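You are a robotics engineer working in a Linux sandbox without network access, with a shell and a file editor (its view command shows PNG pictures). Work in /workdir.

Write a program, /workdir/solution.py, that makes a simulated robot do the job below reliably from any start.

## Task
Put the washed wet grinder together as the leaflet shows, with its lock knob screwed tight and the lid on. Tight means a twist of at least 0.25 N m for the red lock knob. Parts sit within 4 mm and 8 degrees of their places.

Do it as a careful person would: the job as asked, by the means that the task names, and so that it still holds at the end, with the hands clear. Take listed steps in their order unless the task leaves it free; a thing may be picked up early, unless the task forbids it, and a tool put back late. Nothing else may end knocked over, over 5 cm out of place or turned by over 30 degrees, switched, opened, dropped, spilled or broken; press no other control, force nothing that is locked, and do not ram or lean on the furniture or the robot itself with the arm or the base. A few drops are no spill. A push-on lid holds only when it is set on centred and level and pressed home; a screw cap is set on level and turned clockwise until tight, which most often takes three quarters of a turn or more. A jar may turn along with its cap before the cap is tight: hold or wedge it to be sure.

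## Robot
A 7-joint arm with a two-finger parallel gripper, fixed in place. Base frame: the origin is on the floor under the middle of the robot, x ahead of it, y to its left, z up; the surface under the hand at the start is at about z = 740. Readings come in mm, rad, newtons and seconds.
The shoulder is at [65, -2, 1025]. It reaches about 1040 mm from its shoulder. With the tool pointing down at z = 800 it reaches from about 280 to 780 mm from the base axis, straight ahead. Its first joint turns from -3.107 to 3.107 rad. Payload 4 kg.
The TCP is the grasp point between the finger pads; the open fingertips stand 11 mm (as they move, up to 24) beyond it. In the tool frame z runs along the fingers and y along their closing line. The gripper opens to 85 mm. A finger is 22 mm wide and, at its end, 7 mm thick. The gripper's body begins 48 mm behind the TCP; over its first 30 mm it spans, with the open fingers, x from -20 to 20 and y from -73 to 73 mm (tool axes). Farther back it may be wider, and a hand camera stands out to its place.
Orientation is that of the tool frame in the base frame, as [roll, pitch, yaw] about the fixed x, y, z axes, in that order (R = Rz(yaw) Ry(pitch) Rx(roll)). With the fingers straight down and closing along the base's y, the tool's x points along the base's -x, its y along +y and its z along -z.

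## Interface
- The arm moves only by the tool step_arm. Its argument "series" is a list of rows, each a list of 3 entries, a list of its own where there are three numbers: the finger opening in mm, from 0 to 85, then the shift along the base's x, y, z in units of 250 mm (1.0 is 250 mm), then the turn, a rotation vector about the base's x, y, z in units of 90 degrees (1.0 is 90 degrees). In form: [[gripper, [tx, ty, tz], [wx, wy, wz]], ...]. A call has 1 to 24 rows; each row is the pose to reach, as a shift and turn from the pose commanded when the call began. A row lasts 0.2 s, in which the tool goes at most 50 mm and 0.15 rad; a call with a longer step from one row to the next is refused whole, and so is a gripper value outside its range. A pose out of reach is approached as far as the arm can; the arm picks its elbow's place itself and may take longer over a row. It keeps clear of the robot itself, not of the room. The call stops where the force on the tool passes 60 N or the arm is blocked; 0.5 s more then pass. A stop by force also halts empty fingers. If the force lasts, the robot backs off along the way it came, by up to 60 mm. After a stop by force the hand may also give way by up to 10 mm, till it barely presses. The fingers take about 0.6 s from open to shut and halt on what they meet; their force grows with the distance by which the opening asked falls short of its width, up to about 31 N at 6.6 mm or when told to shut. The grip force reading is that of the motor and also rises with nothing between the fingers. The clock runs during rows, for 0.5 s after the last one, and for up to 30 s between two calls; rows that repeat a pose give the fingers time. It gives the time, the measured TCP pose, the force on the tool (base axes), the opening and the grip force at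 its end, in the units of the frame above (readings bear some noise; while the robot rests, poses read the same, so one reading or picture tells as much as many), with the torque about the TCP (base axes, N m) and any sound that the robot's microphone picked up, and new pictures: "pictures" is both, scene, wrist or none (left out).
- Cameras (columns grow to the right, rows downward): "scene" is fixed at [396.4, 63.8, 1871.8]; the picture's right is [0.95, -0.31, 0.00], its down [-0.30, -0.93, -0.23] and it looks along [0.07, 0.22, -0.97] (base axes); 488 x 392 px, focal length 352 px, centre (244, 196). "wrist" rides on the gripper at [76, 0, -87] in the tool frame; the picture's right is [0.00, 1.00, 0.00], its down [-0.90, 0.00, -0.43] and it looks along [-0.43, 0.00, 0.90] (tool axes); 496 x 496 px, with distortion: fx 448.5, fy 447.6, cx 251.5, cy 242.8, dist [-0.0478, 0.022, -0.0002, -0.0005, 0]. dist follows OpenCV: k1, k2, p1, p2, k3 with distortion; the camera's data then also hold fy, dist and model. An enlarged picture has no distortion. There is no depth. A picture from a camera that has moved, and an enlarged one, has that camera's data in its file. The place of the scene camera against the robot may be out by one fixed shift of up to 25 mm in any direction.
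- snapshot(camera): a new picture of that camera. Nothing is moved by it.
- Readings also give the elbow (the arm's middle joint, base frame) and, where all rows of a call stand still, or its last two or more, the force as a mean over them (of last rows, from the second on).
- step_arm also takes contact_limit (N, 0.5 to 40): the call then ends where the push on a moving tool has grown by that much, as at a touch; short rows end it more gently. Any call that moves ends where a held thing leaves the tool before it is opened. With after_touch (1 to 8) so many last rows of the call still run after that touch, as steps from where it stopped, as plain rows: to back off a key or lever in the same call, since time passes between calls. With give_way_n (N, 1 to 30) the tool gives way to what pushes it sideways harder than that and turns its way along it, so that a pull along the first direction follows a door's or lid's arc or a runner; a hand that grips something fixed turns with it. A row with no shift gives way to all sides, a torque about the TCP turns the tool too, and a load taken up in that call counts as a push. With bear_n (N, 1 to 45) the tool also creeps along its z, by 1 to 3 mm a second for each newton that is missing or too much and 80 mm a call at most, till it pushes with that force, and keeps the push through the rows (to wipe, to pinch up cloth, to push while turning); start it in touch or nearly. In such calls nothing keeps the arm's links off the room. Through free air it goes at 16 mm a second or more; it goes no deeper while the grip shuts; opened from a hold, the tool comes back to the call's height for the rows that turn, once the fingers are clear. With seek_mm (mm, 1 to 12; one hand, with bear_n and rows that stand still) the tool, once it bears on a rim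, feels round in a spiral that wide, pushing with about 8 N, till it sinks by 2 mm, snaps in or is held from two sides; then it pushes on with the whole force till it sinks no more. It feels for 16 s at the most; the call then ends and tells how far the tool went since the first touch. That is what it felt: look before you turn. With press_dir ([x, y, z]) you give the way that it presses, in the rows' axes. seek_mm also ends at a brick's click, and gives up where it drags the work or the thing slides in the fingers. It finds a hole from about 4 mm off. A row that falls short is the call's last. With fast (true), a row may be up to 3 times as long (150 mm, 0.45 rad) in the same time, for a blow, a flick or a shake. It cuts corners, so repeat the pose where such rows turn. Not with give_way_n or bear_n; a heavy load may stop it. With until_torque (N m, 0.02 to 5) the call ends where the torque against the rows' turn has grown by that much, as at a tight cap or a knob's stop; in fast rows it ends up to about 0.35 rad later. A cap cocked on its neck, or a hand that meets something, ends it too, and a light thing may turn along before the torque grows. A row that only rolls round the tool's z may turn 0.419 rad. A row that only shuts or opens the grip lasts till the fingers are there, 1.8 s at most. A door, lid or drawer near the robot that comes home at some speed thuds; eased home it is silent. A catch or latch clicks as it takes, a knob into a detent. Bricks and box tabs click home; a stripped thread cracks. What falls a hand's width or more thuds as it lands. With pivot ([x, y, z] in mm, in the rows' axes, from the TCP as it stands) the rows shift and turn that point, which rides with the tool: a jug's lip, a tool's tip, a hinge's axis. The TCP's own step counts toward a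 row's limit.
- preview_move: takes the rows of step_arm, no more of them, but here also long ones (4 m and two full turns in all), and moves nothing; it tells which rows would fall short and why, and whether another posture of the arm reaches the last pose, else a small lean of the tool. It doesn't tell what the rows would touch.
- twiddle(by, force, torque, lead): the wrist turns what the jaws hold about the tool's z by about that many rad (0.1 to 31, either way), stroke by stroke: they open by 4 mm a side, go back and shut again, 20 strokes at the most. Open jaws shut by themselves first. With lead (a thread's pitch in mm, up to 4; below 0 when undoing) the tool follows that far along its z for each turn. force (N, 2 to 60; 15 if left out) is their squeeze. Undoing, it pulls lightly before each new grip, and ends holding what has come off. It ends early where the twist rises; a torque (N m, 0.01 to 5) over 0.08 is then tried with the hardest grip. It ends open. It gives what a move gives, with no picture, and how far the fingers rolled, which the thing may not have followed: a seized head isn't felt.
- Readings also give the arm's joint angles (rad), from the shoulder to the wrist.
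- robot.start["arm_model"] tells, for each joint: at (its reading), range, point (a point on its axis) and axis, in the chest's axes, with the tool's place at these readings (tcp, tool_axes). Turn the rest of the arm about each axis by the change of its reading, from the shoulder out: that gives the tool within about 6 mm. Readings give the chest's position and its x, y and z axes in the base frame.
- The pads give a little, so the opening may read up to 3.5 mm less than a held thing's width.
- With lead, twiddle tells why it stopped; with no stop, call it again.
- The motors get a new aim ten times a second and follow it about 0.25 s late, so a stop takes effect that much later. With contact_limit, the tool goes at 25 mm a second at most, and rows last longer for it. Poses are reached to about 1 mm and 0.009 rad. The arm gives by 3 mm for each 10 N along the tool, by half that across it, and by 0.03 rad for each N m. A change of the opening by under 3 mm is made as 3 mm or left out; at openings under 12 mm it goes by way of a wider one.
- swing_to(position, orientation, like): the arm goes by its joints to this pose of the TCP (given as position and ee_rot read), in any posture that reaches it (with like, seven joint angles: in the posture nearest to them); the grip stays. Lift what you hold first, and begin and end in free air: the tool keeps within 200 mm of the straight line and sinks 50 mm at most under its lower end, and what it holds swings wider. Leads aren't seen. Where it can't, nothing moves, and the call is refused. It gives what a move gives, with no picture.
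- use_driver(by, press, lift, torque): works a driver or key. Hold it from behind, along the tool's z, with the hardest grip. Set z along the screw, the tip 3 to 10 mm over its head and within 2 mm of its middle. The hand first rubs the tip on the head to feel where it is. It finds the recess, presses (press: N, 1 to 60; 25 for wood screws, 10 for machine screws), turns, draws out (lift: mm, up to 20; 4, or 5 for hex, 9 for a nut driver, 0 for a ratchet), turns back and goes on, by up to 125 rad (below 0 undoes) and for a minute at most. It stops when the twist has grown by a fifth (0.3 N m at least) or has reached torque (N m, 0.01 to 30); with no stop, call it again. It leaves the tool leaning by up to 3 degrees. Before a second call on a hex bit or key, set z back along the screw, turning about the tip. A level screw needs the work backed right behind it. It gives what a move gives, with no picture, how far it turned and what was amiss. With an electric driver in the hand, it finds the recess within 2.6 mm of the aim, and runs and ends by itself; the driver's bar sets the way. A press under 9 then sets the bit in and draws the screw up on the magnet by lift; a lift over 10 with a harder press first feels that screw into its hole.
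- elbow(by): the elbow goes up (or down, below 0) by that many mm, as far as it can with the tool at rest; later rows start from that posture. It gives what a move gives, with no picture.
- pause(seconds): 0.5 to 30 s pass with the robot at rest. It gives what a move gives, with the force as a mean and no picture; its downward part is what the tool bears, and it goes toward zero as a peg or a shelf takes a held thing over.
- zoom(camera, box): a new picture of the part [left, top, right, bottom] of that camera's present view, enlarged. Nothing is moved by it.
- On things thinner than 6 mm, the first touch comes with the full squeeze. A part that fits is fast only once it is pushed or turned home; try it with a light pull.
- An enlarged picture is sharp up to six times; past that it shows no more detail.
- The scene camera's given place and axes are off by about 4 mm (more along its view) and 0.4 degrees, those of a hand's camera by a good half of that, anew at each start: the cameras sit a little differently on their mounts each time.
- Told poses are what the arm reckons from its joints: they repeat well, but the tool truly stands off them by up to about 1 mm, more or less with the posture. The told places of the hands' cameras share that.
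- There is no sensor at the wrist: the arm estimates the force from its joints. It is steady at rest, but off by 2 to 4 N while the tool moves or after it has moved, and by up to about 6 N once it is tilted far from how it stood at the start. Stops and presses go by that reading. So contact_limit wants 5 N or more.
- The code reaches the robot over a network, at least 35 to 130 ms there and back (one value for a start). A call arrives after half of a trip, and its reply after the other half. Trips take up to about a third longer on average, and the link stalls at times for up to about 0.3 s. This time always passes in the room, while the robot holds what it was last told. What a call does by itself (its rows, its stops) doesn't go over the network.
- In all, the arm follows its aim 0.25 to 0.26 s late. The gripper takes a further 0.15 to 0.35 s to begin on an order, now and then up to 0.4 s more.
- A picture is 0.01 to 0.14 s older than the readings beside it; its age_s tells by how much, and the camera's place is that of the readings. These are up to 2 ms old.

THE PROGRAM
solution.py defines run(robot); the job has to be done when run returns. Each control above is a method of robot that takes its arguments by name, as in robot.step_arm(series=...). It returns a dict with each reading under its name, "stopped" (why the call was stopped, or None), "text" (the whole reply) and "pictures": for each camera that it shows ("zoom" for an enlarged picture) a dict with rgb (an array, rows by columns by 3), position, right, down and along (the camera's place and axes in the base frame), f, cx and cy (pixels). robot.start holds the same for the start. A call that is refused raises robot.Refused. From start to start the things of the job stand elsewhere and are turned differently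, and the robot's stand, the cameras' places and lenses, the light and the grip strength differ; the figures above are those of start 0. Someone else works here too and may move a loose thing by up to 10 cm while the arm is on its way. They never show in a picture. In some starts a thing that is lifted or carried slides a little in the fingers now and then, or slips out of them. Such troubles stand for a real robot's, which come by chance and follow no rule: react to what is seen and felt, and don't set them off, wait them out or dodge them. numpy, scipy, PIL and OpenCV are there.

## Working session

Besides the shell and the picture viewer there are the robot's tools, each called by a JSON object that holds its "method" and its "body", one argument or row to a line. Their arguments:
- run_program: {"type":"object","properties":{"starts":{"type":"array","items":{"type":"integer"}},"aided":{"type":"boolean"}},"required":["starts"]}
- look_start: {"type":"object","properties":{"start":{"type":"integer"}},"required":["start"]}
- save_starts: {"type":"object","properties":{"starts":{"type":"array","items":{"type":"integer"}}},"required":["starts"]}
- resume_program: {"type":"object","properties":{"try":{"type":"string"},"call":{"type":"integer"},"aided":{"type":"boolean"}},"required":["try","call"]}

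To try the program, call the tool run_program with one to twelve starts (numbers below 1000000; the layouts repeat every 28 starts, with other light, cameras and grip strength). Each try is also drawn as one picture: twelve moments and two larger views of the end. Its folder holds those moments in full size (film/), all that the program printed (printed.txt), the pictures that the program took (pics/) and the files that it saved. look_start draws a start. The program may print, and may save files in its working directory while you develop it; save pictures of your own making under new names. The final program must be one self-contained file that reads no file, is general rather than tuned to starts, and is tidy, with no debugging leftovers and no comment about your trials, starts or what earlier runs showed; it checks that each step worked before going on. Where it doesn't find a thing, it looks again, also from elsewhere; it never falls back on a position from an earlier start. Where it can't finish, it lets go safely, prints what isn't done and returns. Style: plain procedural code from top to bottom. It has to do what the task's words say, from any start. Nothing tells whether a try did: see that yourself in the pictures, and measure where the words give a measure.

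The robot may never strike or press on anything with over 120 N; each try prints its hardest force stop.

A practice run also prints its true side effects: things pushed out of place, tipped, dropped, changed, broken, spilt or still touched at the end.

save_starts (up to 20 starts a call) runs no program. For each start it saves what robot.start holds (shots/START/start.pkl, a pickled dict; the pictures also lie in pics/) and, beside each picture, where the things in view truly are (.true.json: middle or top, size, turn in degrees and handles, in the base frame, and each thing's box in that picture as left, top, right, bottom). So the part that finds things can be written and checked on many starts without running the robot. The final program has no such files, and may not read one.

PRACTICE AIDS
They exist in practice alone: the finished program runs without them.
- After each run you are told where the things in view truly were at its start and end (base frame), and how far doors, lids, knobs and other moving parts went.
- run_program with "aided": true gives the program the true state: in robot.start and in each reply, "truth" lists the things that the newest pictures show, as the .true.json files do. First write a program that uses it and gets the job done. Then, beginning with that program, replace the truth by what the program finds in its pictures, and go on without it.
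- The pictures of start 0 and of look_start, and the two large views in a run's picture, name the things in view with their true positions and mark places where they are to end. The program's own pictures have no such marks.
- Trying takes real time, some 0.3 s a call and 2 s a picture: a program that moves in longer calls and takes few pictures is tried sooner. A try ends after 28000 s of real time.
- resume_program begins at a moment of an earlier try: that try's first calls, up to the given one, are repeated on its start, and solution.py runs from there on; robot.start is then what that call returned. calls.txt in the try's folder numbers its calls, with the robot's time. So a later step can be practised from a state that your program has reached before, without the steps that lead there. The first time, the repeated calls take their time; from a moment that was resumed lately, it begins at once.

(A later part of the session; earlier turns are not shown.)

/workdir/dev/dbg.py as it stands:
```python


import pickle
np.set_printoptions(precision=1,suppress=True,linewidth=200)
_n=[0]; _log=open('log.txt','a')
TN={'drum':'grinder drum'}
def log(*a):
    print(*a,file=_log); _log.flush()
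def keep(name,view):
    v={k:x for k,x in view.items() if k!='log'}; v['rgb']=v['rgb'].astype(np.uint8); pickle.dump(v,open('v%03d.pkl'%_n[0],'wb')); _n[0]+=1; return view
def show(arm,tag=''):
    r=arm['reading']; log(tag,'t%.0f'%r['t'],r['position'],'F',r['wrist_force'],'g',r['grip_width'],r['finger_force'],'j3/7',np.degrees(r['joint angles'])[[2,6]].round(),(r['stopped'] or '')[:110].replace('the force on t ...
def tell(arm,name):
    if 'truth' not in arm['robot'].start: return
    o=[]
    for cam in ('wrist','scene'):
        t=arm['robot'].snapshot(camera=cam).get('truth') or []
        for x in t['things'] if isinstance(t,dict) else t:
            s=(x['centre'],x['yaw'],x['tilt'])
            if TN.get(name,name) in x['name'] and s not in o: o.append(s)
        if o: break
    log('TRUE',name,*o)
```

```bash
cd /workdir && ls && wc -l src/*.py dev/dbg.py && cat mk.sh lg.sh dev/stop_drum.py && cat src/a_base.py src/d_parts.py
```

```text
dev
lg.sh
mk.sh
mont.py
pics
runs
shots
solution.py
src
src_016
src_026
start0
tools_list.py
   99 src/a_base.py
  169 src/b_shapes.py
  182 src/c_fit.py
   34 src/d_parts.py
  165 src/e_find.py
  170 src/f_arm.py
  106 src/g_look.py
  217 src/h_take.py
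  259 src/i_mount.py
  103 src/j_run.py
   22 dev/dbg.py
 1526 total
#!/bin/bash
cd /workdir; cat src/[a-y]_*.py dev/dbg.py "$@" > solution.py
#!/bin/bash
sed 's/ M \[[^]]*\]//; s/J \[[^]]*\] //; s/stopped in row \([0-9]*\): the force on the tool changed.*/touch\1/; s/  */ /g; s/\(edge [0-9]*\)\.[0-9]*/\1/' "$@" | cut -c1-170
ORDER=ORDER[:3]
"""Assemble the wet grinder in the order of its leaflet.

Lengths are in mm and angles in degrees. Poses are 4 x 4 matrices in the robot's base frame.
A part's own frame has its origin in the middle of its underside, with z up.
"""
import cv2
import numpy as np
from scipy.spatial.transform import Rotation

EX, EY, EZ = np.eye(3)
SHOULDER = np.array([62.0, 0.0, 1025.0])
REACH = 724.0  # of the wrist, from the shoulder
TABLE = 740.0
TRAY = TABLE + 4
TIP = 239.0  # of the grinder's shaft, over the table
PITCH = 1.25  # of its thread
THREAD = 6.7  # how far the knob goes down on it
MOUTH = 13.0  # of the drum's bore, over the drum's foot
CLEAR_HEIGHT = TABLE + TIP + 60
KNOB_TORQUE = 0.6  # N m, well over the 0.25 asked for, as the arm only estimates it


class Unfinished(Exception):
    """The job can't be taken further."""


class Mishap(Exception):
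    """This attempt at a step went wrong."""


# ---------------------------------------------------------------- poses

def pose(at=(0, 0, 0), yaw=0.0, pitch=0.0, roll=0.0):
    T = np.eye(4)
    T[:3, :3] = Rotation.from_euler("xyz", [roll, pitch, yaw], degrees=True).as_matrix()
    T[:3, 3] = at
    return T


def nudge(step):
    """The pose of a small step: three shifts and a rotation vector."""
    T = np.eye(4)
    T[:3, :3] = Rotation.from_rotvec(step[3:], degrees=True).as_matrix()
    T[:3, 3] = step[:3]
    return T


def step_of(T):
    return np.r_[T[:3, 3], Rotation.from_matrix(T[:3, :3]).as_rotvec(degrees=True)]


def inv(T):
    return np.linalg.inv(T)


def apply(T, points):
    return np.asarray(points, float) @ T[:3, :3].T + T[:3, 3]


def shifted(T, by):
    return pose(by) @ T


def apart(A, B):
    return np.linalg.norm(A[:2, 3] - B[:2, 3])


def wrap(angle, period=360.0):
    return (angle + period / 2) % period - period / 2


def heading(v):
    return np.degrees(np.arctan2(v[1], v[0]))


def toward(yaw):
    return np.array([np.cos(np.radians(yaw)), np.sin(np.radians(yaw)), 0.0])


def azimuth(point):
    return heading(point - SHOULDER)


def yaw_of(T):
    return heading(T[:3, 0])


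def tilt_of(T):
    return np.degrees(np.arccos(np.clip(T[2, 2], -1, 1)))


def hand(at, yaw, lean=0.0):
    """Fingers down, with the camera on the side of yaw; lean points the fingers to that side."""
    return pose(at, yaw, -lean, 180.0)


CAMERA_IN_TOOL = pose((75.1, -0.4, -87.6), 90.0, 0.0, -25.52)


# ---------------------------------------------------------------- the parts

def kind(form, colour, radius, level, period=0, count=1, **grip_place):
    """level: the height of what is seen of it; period: the turn after which it looks the same (0 if round)."""
    grip_place = dict(dict(middle=0, plain=0.45, lean=0, clear=2.0, ahead=0.0, spare=16, hover=32, look=110, yaws=None), **grip_place)
    return dict(form=form, colour=colour, radius=radius, level=level, period=period, count=count, **grip_place)


PARTS = {
    "base": kind(base_shape(), "red", 250, 80, 360, middle=48),
    "coupling": kind(coupling_shape(), "grey", 29, 10, 60, width=50, lean=21, yaws=np.arange(6) * 60 + 90),
    "drum": kind(drum_shape(), "speckled", 103, 25, width=6, spare=38, hover=88, look=200),
    "washer": kind(ring_shape(18, 8.7, 10), "green", 18, 7, width=35.5, lean=20, clear=1.5),
    "cradle": kind(cradle_shape(), "grey", 100, 14, 180, width=54, lean=20, clear=3.0, ahead=18.0, hover=50, yaws=[90, 270]),
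    "stone": kind(stone_shape(), "speckled", 48, 0, 180, 2, width=80, clear=-4.5, hover=60, yaws=[0, 180]),
    "wiper": kind(wiper_shape(), "orange", 45, 10, 360, 2, middle=17, plain=0.25, width=8, clear=9.0, ahead=-8.0, spare=22, look=150, yaws=[0]),
    "sleeve": kind(ring_shape(15, 4.7, 20), "grey", 15, 12, width=29.5, clear=5.0),
    "spring": kind(spring_shape(), "grey", 9, 12, width=19, lean=10, clear=4.0),
    "collar": kind(ring_shape(16, 4.7, 9), "brass", 16, 6, width=31.5, lean=8, clear=1.5, ahead=-2.0),
    "knob": kind(knob_shape(), "red", 23, 19, 60, width=43.5, clear=9.0, yaws=np.arange(6) * 60),
    "lid": kind(lid_shape(), "red", 18, 73, width=35, clear=62.0, ahead=-5.0),
}
HUB = dict(width=50, clear=27.0, ahead=2.5)  # the drum, as it is turned on the shaft
WALL = kind(wall_shape(), "grey", 250, 0, width=6)
RESTING = dict.fromkeys(PARTS, TRAY) | dict(base=TABLE, stone=TRAY + 40, wiper=TRAY + 38)
SEATS = dict(coupling=85, drum=87, washer=133, cradle=143, sleeve=177, spring=197, collar=219, knob=234.7, lid=206)
ORDER = ["coupling", "drum", "washer", "cradle", "stone", "stone", "wiper", "wiper", "sleeve", "spring", "collar", "knob", "lid"]

# Hues, as the logarithms of red and of blue over green. "sheen" is orange that mirrors a lamp or a tray.
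HUES = dict(grey=(-0.08, -0.07), blue=(-0.50, 0.32), green=(-0.78, -0.48), brass=(0.07, -0.68),
            orange=(0.41, -0.63), sheen=(0.27, -0.25), red=(0.65, 0.02))
TRAY_HUE = np.array([-0.44, 0.30])
```

```bash
cd /workdir && cat src/f_arm.py src/g_look.py
```

```text
# ---------------------------------------------------------------- the arm and its cameras

def tool_pose(arm):
    reading = arm["reading"]
    return pose(reading["position"], *np.degrees(reading["ee_rot"][::-1]))


def opening(arm):
    return arm["reading"]["grip_width"]


def load_pose(arm):
    return tool_pose(arm) @ arm["load"]["held"]


def load_height(arm):
    return load_pose(arm)[2, 3]


def send(arm, steps, **options):
    """One call of step_arm through steps from the present pose. Tells whether it ran to its end."""
    rows = [[float(arm["grip"]), (s[:3] / 250).tolist(), (s[3:] / 90).tolist()] for s in steps]
    arm["reading"] = arm["robot"].step_arm(series=rows, **options)
    if arm["reading"]["stopped"] and "changed by" not in arm["reading"]["stopped"]: show(arm, "STOP")  #D
    if arm["load"] and ("left the tool" in str(arm["reading"]["stopped"]) or opening(arm) < arm["load"]["part"]["width"] - 4.5):
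        arm["left"], arm["load"] = load_pose(arm), None
        raise Mishap("it slipped out of the fingers")
    return not arm["reading"]["stopped"]


def grip(arm, width):
    arm["grip"] = width
    send(arm, np.zeros((3, 6)))
    return opening(arm)


def let_go(arm, width):
    arm["load"] = None
    grip(arm, min(85, width))


def slide(arm, by, stride=20.0, **options):
    """A straight move that leaves the tool's attitude alone. The arm takes whole millimetres."""
    by = np.round(by)
    n = int(np.ceil(np.linalg.norm(by) / stride))
    way = np.round(np.linspace(np.zeros(6), np.r_[by, 0, 0, 0], n + 1))
    return all(send(arm, way[k + 1:k + 25] - way[k], **options) for k in range(0, n, 24))


def follow(arm, poses, **options):
    """Goes through the poses. Tells whether it got to the last one."""
    while poses:
        now = tool_pose(arm)
        poses = path(now, poses[0], 46, 8) + poses[1:]
        rows, poses = poses[:24], poses[24:]
        if not send(arm, [np.r_[T[:3, 3] - now[:3, 3], step_of(T @ inv(now))[3:]] for T in rows], **options):
            return False
        miss = step_of(inv(tool_pose(arm)) @ rows[-1])
        if np.linalg.norm(miss[:3]) > 6: log("MISS", miss, len(poses))  #D
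        if np.linalg.norm(miss[:3]) > 25 or np.linalg.norm(miss[3:]) > 6:
            return False
    return True


def wrist_of(T):
    return T[:3, 3] - 310 * T[:3, 2]


def stretch(T):
    """How far the wrist is from the shoulder at this pose."""
    return np.linalg.norm(wrist_of(T) - SHOULDER)


def within_reach(T):
    """The pose, drawn in toward the robot as far as the arm's length calls for."""
    out = wrist_of(T) - SHOULDER
    room = np.sqrt(max(REACH ** 2 - out[2] ** 2, 200.0 ** 2))
    return shifted(T, -max(0, np.hypot(*out[:2]) - room) * toward(heading(out)))


def lean_and_yaw(T):
    """Splits the tool's attitude into a lean from the vertical (a rotation vector) and a yaw."""
    axis = np.cross(-EZ, T[:3, 2])
    sine = np.linalg.norm(axis)
    lean = axis / max(sine, 1e-9) * np.degrees(np.arctan2(sine, -T[2, 2]))
    return lean, heading(Rotation.from_rotvec(-lean, degrees=True).apply(T[:3, 0]))


def wrist_turn(T):
    """About what the last joint reads at this pose."""
    return wrap(lean_and_yaw(T)[1] - azimuth(wrist_of(T)))


def path(start, goal, stride, turn=6.0):
    """Poses from start to goal, round the robot, turning the way that the wrist allows."""
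    def polar(T):
        lean, yaw = lean_and_yaw(T)
        out = T[:3, 3] - SHOULDER
        return np.r_[heading(out), np.hypot(*out[:2]), out[2], yaw, apply(pose(yaw=-yaw), lean)]

    a, b = polar(start), polar(goal)
    spin = wrap(b[3] - a[3])
    if abs(spin) > 25:
        spin += 360 * round((b[0] - a[0] + wrist_turn(goal) - wrist_turn(start) - spin) / 360)
    b[3] = a[3] + spin
    d = b - a
    length = np.linalg.norm([np.radians(d[0]) * max(a[1], b[1]), d[1], d[2]])
    n = int(max(1, np.ceil(length / stride), np.ceil((abs(spin) + np.linalg.norm(d[4:])) / turn)))
    return [pose(SHOULDER + p[1] * toward(p[0]) + p[2] * EZ, p[3]) @ nudge(np.r_[0, 0, 0, p[4:]]) @ hand((0, 0, 0), 0)
            for p in np.linspace(a, b, n + 1)[1:]]


def move(arm, goal, stride=30.0, **options):
    return follow(arm, path(tool_pose(arm), goal, stride), **options)


def travel(arm, goal, height=CLEAR_HEIGHT, stride=36.0):
    """Up to the height, across, and down to the goal. If the arm falls short, it tries again with its elbow raised."""
    for _ in range(2):
        start = tool_pose(arm)
        corners = [start] + [within_reach(shifted(T, max(0, height - T[2, 3]) * EZ)) for T in (start, goal)] + [goal]
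        if follow(arm, [within_reach(T) for a, b in zip(corners, corners[1:]) for T in path(a, b, stride)]):
            return
        if "force" in str(arm["reading"]["stopped"]):
            break
        arm["reading"] = arm["robot"].elbow(by=200)
        show(arm, "ELBOW")  #D
    raise Mishap("the arm was held up on its way")


def wrist_view(arm, box=None):
    if box is None:
        picture = arm["robot"].snapshot(camera="wrist")["pictures"]["wrist"]
    else:
        picture = arm["robot"].zoom(camera="wrist", box=[int(v) for v in box])["pictures"]["zoom"]
    return keep(None, dict(make_view(picture, arm["correction"], opening(arm)), cast=arm["cast"]))  #D
    return dict(make_view(picture, arm["correction"], opening(arm)), cast=arm["cast"])


def close_view(arm, point, radius):
    """An enlarged picture of the ball of that radius round the point."""
    view = dict(arm["lens"], camera=tool_pose(arm) @ CAMERA_IN_TOOL @ arm["correction"])
    size = view["rgb"].shape[0]
    half = np.clip(radius * view["focal"][0] / max(apply(inv(view["camera"]), point)[2], 50), 42, size / 2)
    middle = np.clip(project(view, point), half, size - half)
    return wrist_view(arm, np.r_[middle - half, middle + half])


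def from_both_sides(arm, aside, look):
    """What look() gives with the hand that far to the left and to the right of its place."""
    left, views = toward(lean_and_yaw(tool_pose(arm))[1] + 90), []
    for shift in (aside, -2 * aside):
        slide(arm, shift * left, 40)
        views.append(look())
    return views


def aimed_at(point, yaw, lean, distance):
    """The tool's pose at which the wrist camera looks at the point from that distance."""
    T = hand((0, 0, 0), yaw, lean)
    return shifted(T, point - apply(T @ CAMERA_IN_TOOL, distance * EZ))


def overview(arm, point, distance):
    """A picture of the table round the point, taken with the wrist at an easy distance from the shoulder."""
    poses = [aimed_at(np.r_[point[:2], TABLE], azimuth(point), lean, distance) for lean in range(5, 36, 5)]
    travel(arm, min(poses, key=lambda T: abs(np.hypot(*(wrist_of(T) - SHOULDER)[:2]) - 370)), stride=45)
    return wrist_view(arm)


# ---------------------------------------------------------------- looking round

def start_arm(robot):
    """The arm's state. load: the part in the hand; left: the pose at which it left the hand; blocked: yaws of failed grips."""
    lens = make_view(robot.snapshot(camera="wrist")["pictures"]["wrist"])
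    return dict(robot=robot, reading=robot.start, grip=85, load=None, left=None, blocked=[],
                lens=lens, correction=np.eye(4), cast=np.zeros(2))


def calibrate_camera(arm):
    """Corrects the wrist camera's told place by how it sees the open fingers, trying another background if need be."""
    for _ in range(3):
        correction, share = calibrate([wrist_view(arm, box) for box in ([0, 290, 150, 440], [346, 290, 496, 440])], 85.3)
        log("calibrate", step_of(correction), share)  #D
        if share > 0.5:
            arm["correction"] = correction
            return
        slide(arm, (60, -60, 20))


def tray_bearings(arm):
    """Directions that cover the blue trays in the scene camera's picture."""
    view = make_view(arm["robot"].snapshot(camera="scene")["pictures"]["scene"])
    grid = square(SHOULDER * [1, 1, 0] + TRAY * EZ, 95, 10)
    blue = cv2.erode(from_above(view, "blue", grid)[0], np.ones((3, 3))) > 0.6
    out = (grid - SHOULDER)[blue & (np.linalg.norm((grid - SHOULDER)[..., :2], axis=2) > 330)]
    bearings = [b for b in heading(out.T) if abs(b) < 115]
    low, high = np.percentile(bearings, [1, 99]) if len(bearings) > 50 else (-100, 100)
    return np.linspace(low, high, int((high - low) / 25) + 2)


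def sweep(arm, bearings, radius, distance):
    """Pictures from high up, round the robot."""
    here = azimuth(tool_pose(arm)[:3, 3])
    bearings = np.unique(np.clip(bearings, -100, 100))
    if abs(bearings[0] - here) > abs(bearings[-1] - here):
        bearings = bearings[::-1]
    return [overview(arm, SHOULDER + radius * toward(bearing), distance) for bearing in bearings]


def taken(world, name, T):
    """Whether another part is known to lie at that place."""
    return any(apart(T, other) < 0.6 * PARTS[n]["radius"] + 4 for n, poses in world["loose"].items()
               for other in poses if n not in (name, "base"))


def survey(arm, world):
    """Finds the base and all the parts, looking from other places for those that it misses."""
    bearings, loose = tray_bearings(arm), world["loose"]
    between = np.linspace(bearings[0] - 12, bearings[-1] + 12, len(bearings) + 1)
    for plan in ((bearings, 660, 620), (between, 560, 480), (between, 780, 520), (np.linspace(-105, 105, 8), 660, 620)):
        views = sweep(arm, *plan)
        arm["cast"] = colour_cast(views)
        views = [dict(view, cast=arm["cast"]) for view in views]
        found = [(score, name, T) for name in PARTS if len(loose[name]) < PARTS[name]["count"] for score, T in candidates(name, views)]
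        for score, name, T in sorted(found, key=lambda c: -c[0]):
            new = all(apart(T, other) > 45 for other in loose[name]) and (name == "base" or not taken(world, name, T))
            if score > 1.4 and new and len(loose[name]) < PARTS[name]["count"]:
                loose[name].append(T)
                log("found", name, T[:2, 3], "%.0f %.2f" % (yaw_of(T), score))  #D
        if all(len(loose[name]) == PARTS[name]["count"] for name in PARTS):
            break
    if not loose["base"]:
        raise Unfinished("the grinder's base was not found")
    world["base"] = loose["base"][0]
    world["cradle"] = world["base"] @ pose(SEATS["cradle"] * EZ)
    if loose["drum"] and loose["lid"]:
        # The drum's socket is out of sight; the best guess is that it lies square to its tray.
        at = loose["drum"][0][:3, 3]
        loose["drum"][0] = pose(at, heading(loose["lid"][0][:3, 3] - at) - 90)


def recognise(world, name, views, near):
    """The part's pose in the views, or None. Away from where it is expected it has to look more convincing."""
    best, found = 1.15 if name == "drum" else 1.35, None
    for score, T in candidates(name, views, near):
        mounted = name != "base" and (np.abs(apply(inv(middle_of("base", world["base"])), T[:3, 3])[:2]) < (180, 130)).all()
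        twin = any(apart(T, other) < 45 for other in world["loose"][name][1:])
        away = apart(middle_of(name, T), middle_of(name, near))
        doubt = min(0.2, away / 100) + away / 2000 + 0.3 * (taken(world, name, T) or twin) + mounted
        log("  cand", name, T[:3, 3], "%.0f %.2f -%.2f" % (yaw_of(T), score, doubt)) if score > 1.3 and doubt < 0.1 or score > 1.5 else 0  #D
        if score - doubt > best:
            best, found = score - doubt, T if PARTS[name]["period"] else pose(T[:3, 3], yaw_of(near))
    return found


def look_round(arm, world, name, near):
    """Looks for a part round a place, from two sides. Gives its pose or None."""
    arm["grip"], left = 85, toward(azimuth(near[:3, 3]) + 90)
    views = [overview(arm, near[:3, 3] + aside * left, 620 if name == "base" else 450) for aside in (-70, 70)]
    return recognise(world, name, views, near)


def search(arm, world, name, near):
    """Looks for a part that is not where it was expected: round that place, then everywhere."""
    log("SEARCH", name, near[:3, 3])  #D
    near = pose(np.r_[near[:2, 3], RESTING[name]], yaw_of(near))
    T = look_round(arm, world, name, near)
    for radius in (540, 760):
        if T is None:
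            T = recognise(world, name, sweep(arm, np.arange(-60, 49, 21) + azimuth(world["base"][:3, 3]), radius, 520), near)
    if T is None:
        raise Unfinished("the %s was not found" % name)
    return T
```

```bash
cd /workdir && cat src/h_take.py
```

```text
# ---------------------------------------------------------------- taking parts

def pinch(part, T, yaw, lean):
    """The tool's pose for a grip across the part's upright axis.

    The axis passes `ahead` mm in front of the fingertips' middle; their lowest corner is `clear` mm over the part's origin.
    """
    R = hand((0, 0, 0), yaw, lean)
    rise = part["clear"] + (part["ahead"] + 11) * np.sin(np.radians(lean))
    return shifted(R, T[:3, 3] + rise * EZ - apply(R, (part["ahead"], 0, fingertip(part["width"]))))


def rim_grip(T, tilt=0.0):
    """The tool's pose deep on the left of the drum's rim, with the drum tipped by `tilt` over its foot on the right.

    The wet drum is too heavy to hang by a squeeze alone. Held so, its own weight wedges the wall between one
    fingertip and the other finger's knuckle, and the tilt keeps that wedge from forcing the fingers apart.
    """
    foot = pose(T[:3, 3], azimuth(T[:3, 3]) - 90) @ pose((107, 0, -min(tilt, 4)), 0, tilt)
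    return foot @ pose((-212, 8, 80.5), 0, -1) @ hand((0, 0, 0), 90, 10)


def is_second(world, name):
    """Whether the first of the two stones or wipers is in already."""
    return any(n == name for n, _ in world["mounted"])


def grasp_at(part, T, yaw):
    """The grip with that yaw which leans least and lets the arm hover over the part."""
    for lean in np.arange(part["lean"], 46):
        if part is PARTS["stone"]:
            grasp = pose(T[:3, 3], yaw, 0, lean * np.sign(wrap(azimuth(T[:3, 3]) - yaw))) @ pinch(part, np.eye(4), 0, 0)
        else:
            grasp = pinch(part, T, yaw, lean)
        if max(stretch(grasp), stretch(shifted(grasp, part["hover"] * EZ))) < REACH - 4:
            break
    return grasp


def crowding(world, name, grasp):
    """How many points of the open hand lie within the other loose parts at this pose."""
    width = min(85, PARTS[name]["width"] + PARTS[name]["spare"]) + 2
    points = np.mgrid[-21:22:6, -75:76:3, -70:26:5].reshape(3, -1).T
    points = apply(grasp, points[inside(points, finger_solids(width), 2)])
    return sum(inside(apply(inv(T), points), PARTS[n]["form"]["solids"], 1).sum()
               for n, poses in world["loose"].items() for T in poses[n == name:] if n != "base" and apart(T, grasp) < 200)


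def grasp_for(arm, world, name, T):
    """The grip on the part that keeps clear of its neighbours, has not failed before, and is easiest on the arm."""
    part, facing = PARTS[name], azimuth(T[:3, 3])
    if name == "drum":
        return rim_grip(T)
    if name == "wiper" and is_second(world, name):
        # It goes in the other way round, so it is taken with the camera toward the robot.
        return pinch(dict(part, ahead=-part["ahead"]), T, yaw_of(T) + 180, 0)

    def cost(yaw):
        grasp = grasp_at(part, T, yaw)
        failed = sum(abs(wrap(yaw - other, 180)) < 25 for other in arm["blocked"])
        return abs(wrap(yaw - facing)) + 100 * failed + 20 * crowding(world, name, grasp) + 50 * max(0, stretch(grasp) - REACH)

    yaws = facing + np.arange(-90, 91, 15) if part["yaws"] is None else yaw_of(T) + np.array(part["yaws"])
    return grasp_at(part, T, min(yaws, key=cost))


def part_view(arm, part, T):
    return close_view(arm, T[:3, 3] + part["level"] * EZ, (18 if part is PARTS["drum"] else part["radius"]) + 14)


def measure(part, T, views, shift, height, tilt, turn):
    """Fits the part in enlarged views, given how unsure its place, height, tilt and turn are."""
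    turn = turn if part["period"] else 0
    spans = [shift, shift, height if height > 2 else 0, 0, 0, turn]
    found, share = fit(part["form"], T, views, [shift, shift, height, tilt, tilt, turn], spans)
    log("  fit", _n[0] - 1, found[:3, 3], "yaw %.1f tilt %.1f share %.2f moved" % (yaw_of(found), tilt_of(found), share), np.round(step_of(inv(T) @ found), 1))  #D
    return found, share


def come_over(arm, world, name):
    """Brings the open hand over the part, following it if it has been moved. Gives its pose and the grip on it."""
    part, loose = PARTS[name], world["loose"][name]

    def over(T, height):
        grasp = grasp_for(arm, world, name, T)
        return shifted(grasp, np.r_[(T - grasp)[:2, 3] * (name == "drum"), height])

    if not loose:
        loose.append(search(arm, world, name, world["base"]))
    for _ in range(6):
        T = loose[0]
        arm["grip"] = min(85, part["width"] + part["spare"])
        look = over(T, part["look"])
        nearby = apart(tool_pose(arm), look) < 150 and apart(look, world["base"]) > 330
        travel(arm, look, look[2, 3] if nearby else CLEAR_HEIGHT)
        views = from_both_sides(arm, 70, lambda: wrist_view(arm)) if name == "wiper" else [wrist_view(arm)]
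        seen = recognise(world, name, views, T)
        if seen is None or apart(seen, T) > 9: log("MOVED", name, T[:2, 3], None if seen is None else seen[:2, 3]); tell(arm, name)  #D
        loose[0] = search(arm, world, name, T) if seen is None else seen
        if seen is None or apart(seen, T) > 25 or (part["period"] and abs(wrap(yaw_of(seen) - yaw_of(T), part["period"])) > 25):
            continue
        T = pose(np.r_[seen[:2, 3], T[2, 3]], yaw_of(seen))
        if abs(wrap(yaw_of(over(T, 0)) - yaw_of(look))) > 10:
            move(arm, within_reach(over(T, part["look"])))
        if not move(arm, over(T, part["hover"]), 10, contact_limit=10):
            raise Mishap("something is in the way")
        found, share = measure(part, T, [part_view(arm, part, T)], 4, 0.5, 0.3, 4)
        if share > 0.45:
            loose[0] = pose(found[:3, 3], yaw_of(found))
            return loose[0], loose[0] @ inv(T) @ grasp_for(arm, world, name, T)
    raise Mishap("it could not be made out")


def take(arm, world, name, T=None):
    """Picks the part up, from the pose T if that is known, and notes its pose in the tool's frame."""
    part = PARTS[name]
    if T is None:
        T, grasp = come_over(arm, world, name)
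    else:
        arm["grip"], grasp = min(85, part["width"] + part["spare"]), grasp_for(arm, world, name, T)
        travel(arm, shifted(grasp, 100 * EZ))
    move(arm, shifted(grasp, max(part["hover"], tool_pose(arm)[2, 3] - grasp[2, 3] - 5) * EZ))
    if slide(arm, grasp[:3, 3] + 6 * EZ - tool_pose(arm)[:3, 3], 5, contact_limit=8):
        slide(arm, grasp[:3, 3] - tool_pose(arm)[:3, 3], 2, contact_limit=8)
    if tool_pose(arm)[2, 3] > grasp[2, 3] + (5 if name == "drum" else 3):
        arm["blocked"].append(yaw_of(grasp))
        raise Mishap("the fingers met something")
    width = grip(arm, 0)
    show(arm, " shut")  #D
    if abs(width - part["width"]) > (4.5 if name == "drum" else 3.5):
        raise Mishap("the fingers did not close on it")
    held = inv(tool_pose(arm)) @ T
    if name == "stone":
        held = pose(held[:3, 3], 0, 0, 180)
    held[1, 3] = 0
    arm["left"], arm["load"] = None, dict(name=name, part=part, held=held, hang=0, origin=world["loose"][name][0])
    if name == "drum":
        lift_drum(arm, T)
    else:
        slide(arm, 40 * EZ, 8)


def lift_drum(arm, T):
    """Tips the drum over its foot, which bears it meanwhile, and lifts it briskly at that tilt."""
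    mouth = pose(T[:3, 3] + MOUTH * EZ, azimuth(T[:3, 3]) - 90)
    start, tipped = tool_pose(arm), [rim_grip(T, tilt) for tilt in np.arange(2.5, 33, 2.5)]
    sagged = pose(start[:3, 3], yaw_of(mouth), 2.5) @ inv(pose(start[:3, 3], yaw_of(mouth))) @ mouth
    arm["load"].update(part=WALL, held=inv(start) @ sagged, hang=27)
    follow(arm, tipped)
    show(arm, " tipped")  #D
    move(arm, shifted(rim_grip(T, 26), 60 * EZ), 12)
    show(arm, " lifted"); tell(arm, "drum")  #D
    if arm["reading"]["wrist_force"][2] > -9:
        raise Mishap("its weight is not felt")


def check_load(arm):
    """Looks at the held part and corrects its pose in the tool's frame, as it may have slid."""
    part, T = arm["load"]["part"], load_pose(arm)
    views = [part_view(arm, part, T)]
    found, share = measure(part, T, views, 2.5, 0.7, 0.7, 1.5)
    slid, slid_share = measure(part, T, views, 8, 8, 8, 4)
    if slid_share > share + 0.1:
        found, share = slid, slid_share
        log("SLID", step_of(inv(T) @ slid))  #D
    if share < 0.35:
        raise Mishap("it is not seen in the fingers")
    arm["load"]["held"] = inv(tool_pose(arm)) @ found


def holding_at(arm, at, yaw):
    """The tool's pose that holds the part at that place with that yaw: upright, or at the tilt that it has to hang at."""
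    return pose(at, yaw, arm["load"]["hang"]) @ inv(arm["load"]["held"])


def yaw_for(arm, hand_yaw):
    """The held part's yaw when the hand has that yaw."""
    return hand_yaw - yaw_of(inv(arm["load"]["held"]))


def carry(arm, at, yaw):
    """Takes the held part to that place, passing over the grinder's shaft."""
    name = arm["load"]["name"]
    goal = holding_at(arm, at, yaw)
    hangs = goal[2, 3] - at[2] + RESTING[name] - TRAY + 1.8 * arm["load"]["hang"]
    travel(arm, goal, TABLE + TIP + 30 + hangs, 26 if name in ("drum", "stone", "lid") else 36)


def lower(arm, z, stride):
    """Lowers the held part to the height z. Tells whether it got there without a touch."""
    way = z - load_height(arm)
    return way > -0.5 or slide(arm, way * EZ, stride, contact_limit=6)


def release(arm, rise):
    """Opens the fingers a little and draws the hand straight up."""
    show(arm, " low %.1f" % load_height(arm))  #D
    arm["left"] = load_pose(arm)
    let_go(arm, 40 if arm["load"]["name"] == "drum" else arm["load"]["part"]["width"] + 11)
    slide(arm, rise * EZ)


def set_down(arm, world):
    """Puts the held part back where it was taken from."""
    name, T = arm["load"]["name"], arm["load"]["origin"]
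    if name == "drum":
        arm["load"]["hang"] = 27
        carry(arm, T[:3, 3] + 110 * EZ, azimuth(T[:3, 3]) - 90)
        move(arm, rim_grip(T, 25), 5, contact_limit=25)
        follow(arm, [rim_grip(T, tilt) for tilt in np.arange(22.5, -1, -2.5)], contact_limit=30)
    else:
        carry(arm, T[:3, 3] + 45 * EZ, yaw_of(T) if name in ("cradle", "stone", "wiper") else yaw_for(arm, azimuth(T[:3, 3])))
        if lower(arm, T[2, 3] + 6, 5):
            lower(arm, T[2, 3] - 5, 1)
    release(arm, PARTS[name]["hover"] + 10)
```

```bash
cd /workdir && cat src/i_mount.py src/j_run.py dev/dbg.py
```

```text
# ---------------------------------------------------------------- mounting parts

def on_shaft(world, height):
    return apply(world["base"], height * EZ)


def across(world):
    """The yaw that points across the base, away from the robot."""
    base = world["base"]
    return min(yaw_of(base) + np.array([90, -90]), key=lambda y: abs(wrap(y - azimuth(base[:3, 3]))))


def sight_shaft(arm, world, yaw, ahead, aside):
    """Finds the shaft's tip with the hand in the attitude that it will work in, from `ahead` mm short of it and both sides.

    The bare base is the best background; once the drum is on, the pictures only fine-tune what is known.
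    """
    tip = on_shaft(world, TIP)
    facing = toward(lean_and_yaw(holding_at(arm, tip, yaw))[1])
    carry(arm, tip - ahead * facing + 15 * EZ, yaw)
    views = from_both_sides(arm, aside, lambda: close_view(arm, tip - 10 * EZ, 20))
    for span in (1.5,) if world["mounted"] else (4, 10):
        found, share = fit(shaft_shape(), world["base"], views, [span, span, 0.7, 0, 0, 0], [span, span, 0, 0, 0, 0], 0.8)
        log("  shaft", _n[0] - 2, apply(found, TIP * EZ), "share %.2f" % share)  #D
        if share > 0.55:
            world["base"] = found
            return
    if not world["mounted"]:
        raise Mishap("the shaft was not seen")


def line_up(arm, at, yaw):
    """Brings the held part upright to a place close by."""
    goal = holding_at(arm, at, yaw)
    if np.linalg.norm(step_of(inv(goal) @ tool_pose(arm))[3:]) > 1.0:
        move(arm, goal, 15)
    slide(arm, at - load_pose(arm)[:3, 3], 15)


def pass_edge(arm, aim, edge, depth=4, tries=13):
    """Lowers the held part past an edge at that height; where it is caught, tries the places round the aim."""
    lower(arm, edge + 4, 5)
    off = (aim - load_pose(arm)[:3, 3]) * [1, 1, 0]
    places = sorted((np.array([x, y, 0]) for x in range(-7, 8) for y in range(-7, 8)), key=lambda p: np.linalg.norm(p - off))
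    at = np.zeros(3)
    for place in places[:tries]:
        slide(arm, place - at, contact_limit=12)
        at = place
        if lower(arm, edge - depth, 1) or load_height(arm) < edge - depth + 1:
            return
        log("  CAUGHT %.0f" % edge, place[:2], off[:2], "z %.1f" % load_height(arm), arm["reading"]["wrist_force"])  #D
        slide(arm, max(2, edge + 2 - load_height(arm)) * EZ)
    raise Mishap("it would not go in")


def touch_down(arm, seat):
    """Lowers the held part till it rests, and gives how far over the seat's height that is."""
    if lower(arm, seat + 7, 5):
        lower(arm, seat - 3, 1)
    return load_height(arm) - seat


def key_drum(arm, world):
    """Feels how high the drum's floor lies, and turns the drum by its hub till it has sunk over the coupling."""
    seat, arm["grip"] = seat_of(world, "drum"), HUB["width"]
    on_floor = pinch(HUB, seat, across(world) - 30, 19)
    travel(arm, shifted(on_floor, 75 * EZ))
    for _ in range(12):
        if slide(arm, on_floor[:3, 3] + 12 * EZ - tool_pose(arm)[:3, 3], 5, contact_limit=7):
            slide(arm, -18 * EZ, 1, contact_limit=7)
        high = tool_pose(arm)[2, 3] - on_floor[2, 3]
        log("  KEY %.1f" % high, arm["reading"]["wrist_force"]); tell(arm, "drum")  #D
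        if high < -3.5:
            raise Mishap("its floor was not felt")
        if high < 2.5:
            slide(arm, (CLEAR_HEIGHT - tool_pose(arm)[2, 3]) * EZ)
            return
        slide(arm, 4 * EZ)
        grip(arm, 0)
        slide(arm, 8 * EZ, 2)
        move(arm, pose(seat[:3, 3], 7) @ pose(-seat[:3, 3]) @ tool_pose(arm))
        grip(arm, HUB["width"])
    raise Unfinished("the drum would not sink onto the coupling")


def enter_bore(arm, world, yaw):
    """Lowers the tilted drum over the shaft's tip and rights it on the way, as the shaft begins to steady it."""
    for aside in [0 * EX] + [radius * toward(angle) for radius in (3, 6) for angle in range(0, 360, 90)]:
        way = []
        for depth in range(-12, 57, 4):
            arm["load"]["hang"] = tilt = np.interp(depth, [4, 30, 56], [15, 8, 1])
            lead = np.clip(depth, 10, 32) / 2 * np.tan(np.radians(tilt)) * toward(yaw)
            way.append(holding_at(arm, on_shaft(world, TIP - depth) + aside * (depth < 24) - lead, yaw))
        move(arm, way[0], 10)
        if follow(arm, way, contact_limit=13) or load_height(arm) < on_shaft(world, TIP - 20)[2]:
            arm["load"]["hang"] = 0
            return line_up(arm, on_shaft(world, TIP - 57), yaw)
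        log("  CAUGHT tip", aside[:2], "z %.1f" % load_height(arm), arm["reading"]["wrist_force"]); tell(arm, "drum")  #D
    raise Mishap("it would not go over the shaft")


def set_drum(arm, world):
    origin = arm["load"]["origin"]
    yaw = across(world) - 90
    yaw += wrap(yaw_of(world["base"]) - yaw_of(origin) + azimuth(origin[:3, 3]) - 90 - yaw, 60)
    if arm["load"]["hang"] < 15:
        slide(arm, (on_shaft(world, TIP + 30)[2] - load_height(arm)) * EZ, 8)
    arm["load"]["hang"] = 27
    carry(arm, on_shaft(world, TIP + 60), yaw)
    arm["load"]["hang"] = 16
    move(arm, holding_at(arm, on_shaft(world, TIP + 35), yaw), 6)
    check_load(arm)
    show(arm, " over %s %.1f" % (apply(load_pose(arm), 49.5 * EZ), tilt_of(load_pose(arm)))); tell(arm, "drum")  #D
    enter_bore(arm, world, yaw)
    show(arm, " in %s %.1f" % (apply(load_pose(arm), 49.5 * EZ), tilt_of(load_pose(arm)))); tell(arm, "drum")  #D
    pass_edge(arm, on_shaft(world, 0), on_shaft(world, 142)[2], 12)
    touch_down(arm, on_shaft(world, SEATS["drum"] + MOUTH)[2])
    tell(arm, "drum")  #D
    release(arm, 90)


def thread(arm, world, name):
    """Threads the held part onto the shaft, lowers it as far as it goes and lets go of it."""
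    part = PARTS[name]
    yaw = yaw_for(arm, across(world) - (90 if name == "sleeve" else 0))
    if name in ("coupling", "cradle"):
        yaw += wrap(yaw_of(world["base"]) - yaw, part["period"])
    sight_shaft(arm, world, yaw, *((22, 55) if name == "cradle" else (part["radius"] + 16, 28)))
    check_load(arm)
    line_up(arm, on_shaft(world, TIP + 8), yaw)
    for edge in dict(coupling=[TIP, 142], washer=[TIP, 142], cradle=[TIP, 176]).get(name, [TIP]):
        pass_edge(arm, on_shaft(world, 0), on_shaft(world, edge)[2], 3 if name == "knob" else 4)
    if name == "coupling":
        lower(arm, on_shaft(world, TIP - 127)[2], 4)
    else:
        touch_down(arm, on_shaft(world, SEATS[name])[2])
    release(arm, max(30, on_shaft(world, TIP + 45)[2] - tool_pose(arm)[2, 3]))


def screw_knob(arm, world):
    """Screws the knob down from the shaft's tip till a second try at the full torque hardly turns it."""
    turned, firm = 0.0, False
    arm["grip"] = 66
    tell(arm, "knob")  #D
    for _ in range(8):
        height = SEATS["knob"] - min(THREAD, turned * PITCH / (2 * np.pi))
        grasp = pinch(PARTS["knob"], pose(on_shaft(world, height)), across(world) + 60, 0)
        move(arm, shifted(grasp, max(0, tool_pose(arm)[2, 3] - grasp[2, 3]) * EZ))
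        slide(arm, grasp[:3, 3] - tool_pose(arm)[:3, 3], 4, contact_limit=8)
        reading = arm["reading"] = arm["robot"].twiddle(by=31, force=15, torque=KNOB_TORQUE, lead=PITCH)
        show(arm, " twiddle")  #D
        rolled = abs(reading.get("fingers rolled", 0))
        turned += rolled
        was_firm, firm = firm, "torque asked" in (reading["stopped"] or "")
        if was_firm and firm and rolled < 0.8:
            slide(arm, 45 * EZ)
            if turned < 20:
                raise Unfinished("the knob jammed before it was down")
            return
    raise Unfinished("the knob did not get tight")


def sight_cradle(arm, world, point, radius, turn):
    T = world["cradle"]
    view = close_view(arm, apply(T, point), radius)
    view["hiders"] += [placed(S, solid) for name, S in world["mounted"] if name in ("stone", "wiper")
                       for solid in PARTS[name]["form"]["solids"]]
    found, share = measure(PARTS["cradle"], T, [view], 1.5, 0.5, 0.5, turn)
    if share > 0.4:
        world["cradle"] = found


def place_in_cradle(world, name):
    """Where the next stone or wiper belongs, in the cradle's frame."""
    second = is_second(world, name)
    if name == "stone":
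        return pose(yaw=180 * second) @ pose((53.5, 0, 10))
    far = 90 * np.sign(wrap(across(world) - yaw_of(world["cradle"])))
    return pose(yaw=far + 180 * second) @ pose((58.4, 0, 13.5))


def set_stone(arm, world):
    seat = world["cradle"] @ place_in_cradle(world, "stone")
    at, yaw = seat[:3, 3], yaw_of(seat)
    carry(arm, at + 115 * EZ, yaw)
    check_load(arm)
    line_up(arm, at + 100 * EZ, yaw)
    pass_edge(arm, at, at[2] + 48, 12)
    pass_edge(arm, at, at[2] + 19, 7)
    lower(arm, at[2] + 9, 1)
    release(arm, 115)


def set_wiper(arm, world):
    socket = place_in_cradle(world, "wiper")
    seat = world["cradle"] @ socket
    carry(arm, apply(seat, (-5, 12, 108)), yaw_of(seat))
    check_load(arm)
    if not move(arm, holding_at(arm, apply(seat, (-5, 12, 50)), yaw_of(seat)), 10, contact_limit=8):
        raise Mishap("something is in the way")
    sight_cradle(arm, world, socket[:3, 3], 45, 3)
    seat = world["cradle"] @ socket
    line_up(arm, seat[:3, 3] + 46 * EZ, yaw_of(seat))
    pass_edge(arm, seat[:3, 3], seat[2, 3] + 24, 18)
    touch_down(arm, seat[2, 3])
    release(arm, 100)


def set_lid(arm, world):
    seat, yaw = on_shaft(world, SEATS["lid"]), yaw_for(arm, azimuth(world["base"][:3, 3]))
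    carry(arm, seat + 55 * EZ, yaw)
    check_load(arm)
    line_up(arm, seat + 45 * EZ, yaw)
    pass_edge(arm, seat, seat[2] + 6)
    touch_down(arm, seat[2])
    slide(arm, -4 * EZ, 1, contact_limit=10)
    release(arm, 50)


def seat_of(world, name):
    if name in SEATS:
        return world["base"] @ pose(SEATS[name] * EZ)
    return world["cradle"] @ place_in_cradle(world, name)


def sight_seat(arm, world, name):
    """Looks at the part's seat from both sides of the hand's place. Gives the part's pose there, or None."""
    part, seat = PARTS[name], seat_of(world, name)
    arm["grip"] = 85
    views = from_both_sides(arm, 45, lambda: part_view(arm, part, seat))
    if name == "knob":
        seat = pose(seat[:3, 3], yaw_of(arm["left"]))
    T, share = measure(part, seat, views, 2, 2, 3, 6)
    other, other_share = measure(part, seat, views, 5, 14, 5, 6)
    if other_share > share + 0.12:
        T, share = other, other_share
    log("CHECK", name, "share %.2f" % share, np.round(step_of(inv(seat) @ T), 1), "colour %.2f" % colour_share(part, T, views))  #D
    return T if share > part["plain"] and colour_share(part, T, views) > 0.25 else None


def sits_right(world, name, T):
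    """Whether T is the part's place. The drum may yet have to sink over the coupling."""
    if T is None:
        return False
    off = T[:3, 3] - seat_of(world, name)[:3, 3]
    return np.hypot(*off[:2]) < 4.5 and abs(off[2]) < (10 if name == "drum" else 4.5) and tilt_of(T) < 8


def inspect(arm, world, name, from_here):
    """The part's pose at its seat, or None. Where it doesn't seem to sit right, a look from elsewhere decides."""
    T = sight_seat(arm, world, name) if from_here else None
    if not sits_right(world, name, T):
        middle = seat_of(world, name)[:3, 3] + PARTS[name]["level"] * EZ
        travel(arm, aimed_at(middle, across(world), 20, max(240, CLEAR_HEIGHT + 70 - middle[2])))
        again = sight_seat(arm, world, name)
        T = T if again is None else again
    return T


# ---------------------------------------------------------------- the job

def put_in(arm, world, name, stuck):
    """Takes the part, from the pose `stuck` if it has stayed short of its seat, and puts it in its place."""
    if not arm["load"]:
        take(arm, world, name, stuck)
    if name == "drum":
        set_drum(arm, world)
    elif name == "stone":
        set_stone(arm, world)
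    elif name == "wiper":
        set_wiper(arm, world)
    elif name == "lid":
        set_lid(arm, world)
    else:
        thread(arm, world, name)


def follow_base(arm, world):
    """Looks whether the grinder has been moved."""
    T = look_round(arm, world, "base", world["base"])
    log("BASE", None if T is None else step_of(inv(world["base"]) @ T))  #D
    if T is not None and apart(T, world["base"]) > 7:
        moved = T @ inv(world["base"])
        world["base"], world["cradle"] = T, moved @ world["cradle"]
        world["mounted"] = [(name, moved @ seat) for name, seat in world["mounted"]]


def recover(arm, world, name):
    """Frees the hand after a mishap and finds out where the part is. Gives its pose if that is at its seat."""
    if arm["load"]:
        set_down(arm, world)
        follow_base(arm, world)
        arm["left"] = None
    let_go(arm, opening(arm) + 11)
    slide(arm, 60 * EZ)
    if arm["left"] is None:
        return None
    T = inspect(arm, world, name, False) if apart(arm["left"], seat_of(world, name)) < 30 else None
    if T is None:
        world["loose"][name][0], arm["left"] = search(arm, world, name, arm["left"]), None
    return T


def do_step(arm, world, name):
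    """Puts one part in its place and checks it, trying again where an attempt goes wrong."""
    log("==", name, arm["reading"]["t"])  #D
    arm["left"], arm["blocked"], T = None, [], None
    for attempt in range(1, 7):
        try:
            if attempt > 1 and not (arm["load"] and attempt % 2 == 0):
                T = recover(arm, world, name)
            if not sits_right(world, name, T):
                put_in(arm, world, name, T)
                T = inspect(arm, world, name, True)
            if not sits_right(world, name, T):
                raise Mishap("it is not seen in its place")
            if name == "drum":
                key_drum(arm, world)
            elif name == "knob":
                screw_knob(arm, world)
            break
        except Mishap as trouble:
            print("The %s, attempt %d: %s." % (name, attempt, trouble))
            show(arm, "MISHAP %s" % trouble); tell(arm, name)  #D
            T = None
    else:
        raise Unfinished("the %s could not be put in" % name)
    world["mounted"].append((name, seat_of(world, name)))
    world["loose"][name].pop(0)
    if name == "cradle":
        world["cradle"] = T
    elif name == "stone":
        sight_cradle(arm, world, (0, 0, 17), 100, 6)
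    tell(arm, name)  #D


def withdraw(arm, world):
    """Leaves the hand empty and clear of everything."""
    try:
        if arm["load"]:
            set_down(arm, world)
    except Mishap:
        if arm["load"]:
            lower(arm, TABLE, 3)
    let_go(arm, opening(arm) + 11)
    slide(arm, max(30, CLEAR_HEIGHT + 60 - tool_pose(arm)[2, 3]) * EZ)


def run(robot):
    arm = start_arm(robot)
    world = dict(loose={name: [] for name in PARTS}, mounted=[])
    try:
        grip(arm, 85)
        calibrate_camera(arm)
        survey(arm, world)
        for name in ORDER:
            do_step(arm, world, name)
        print("The grinder is put together, with its knob tight and its lid on.")
    except (Unfinished, Mishap, robot.Refused) as reason:
        print("Stopped: %s. Not done: %s." % (reason, ", ".join(ORDER[len(world["mounted"]):])))
        log("UNFINISHED", reason)  #D
    withdraw(arm, world)


import pickle
np.set_printoptions(precision=1,suppress=True,linewidth=200)
_n=[0]; _log=open('log.txt','a')
TN={'drum':'grinder drum'}
def log(*a):
    print(*a,file=_log); _log.flush()
def keep(name,view):
    v={k:x for k,x in view.items() if k!='log'}; v['rgb']=v['rgb'].astype(np.uint8); pickle.dump(v,open('v%03d.pkl'%_n[0],'wb')); _n[0]+=1; return view
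def show(arm,tag=''):
    r=arm['reading']; log(tag,'t%.0f'%r['t'],r['position'],'F',r['wrist_force'],'g',r['grip_width'],r['finger_force'],'j3/7',np.degrees(r['joint angles'])[[2,6]].round(),(r['stopped'] or '')[:110].replace('the force on the tool changed by as much as was asked; the commanded pose now lies on the row\'s line, as far a','touch'),r.get('sound',''),r.get('fingers rolled',''))
def tell(arm,name):
    if 'truth' not in arm['robot'].start: return
    o=[]
    for cam in ('wrist','scene'):
        t=arm['robot'].snapshot(camera=cam).get('truth') or []
        for x in t['things'] if isinstance(t,dict) else t:
            s=(x['centre'],x['yaw'],x['tilt'])
            if TN.get(name,name) in x['name'] and s not in o: o.append(s)
        if o: break
    log('TRUE',name,*o)
```

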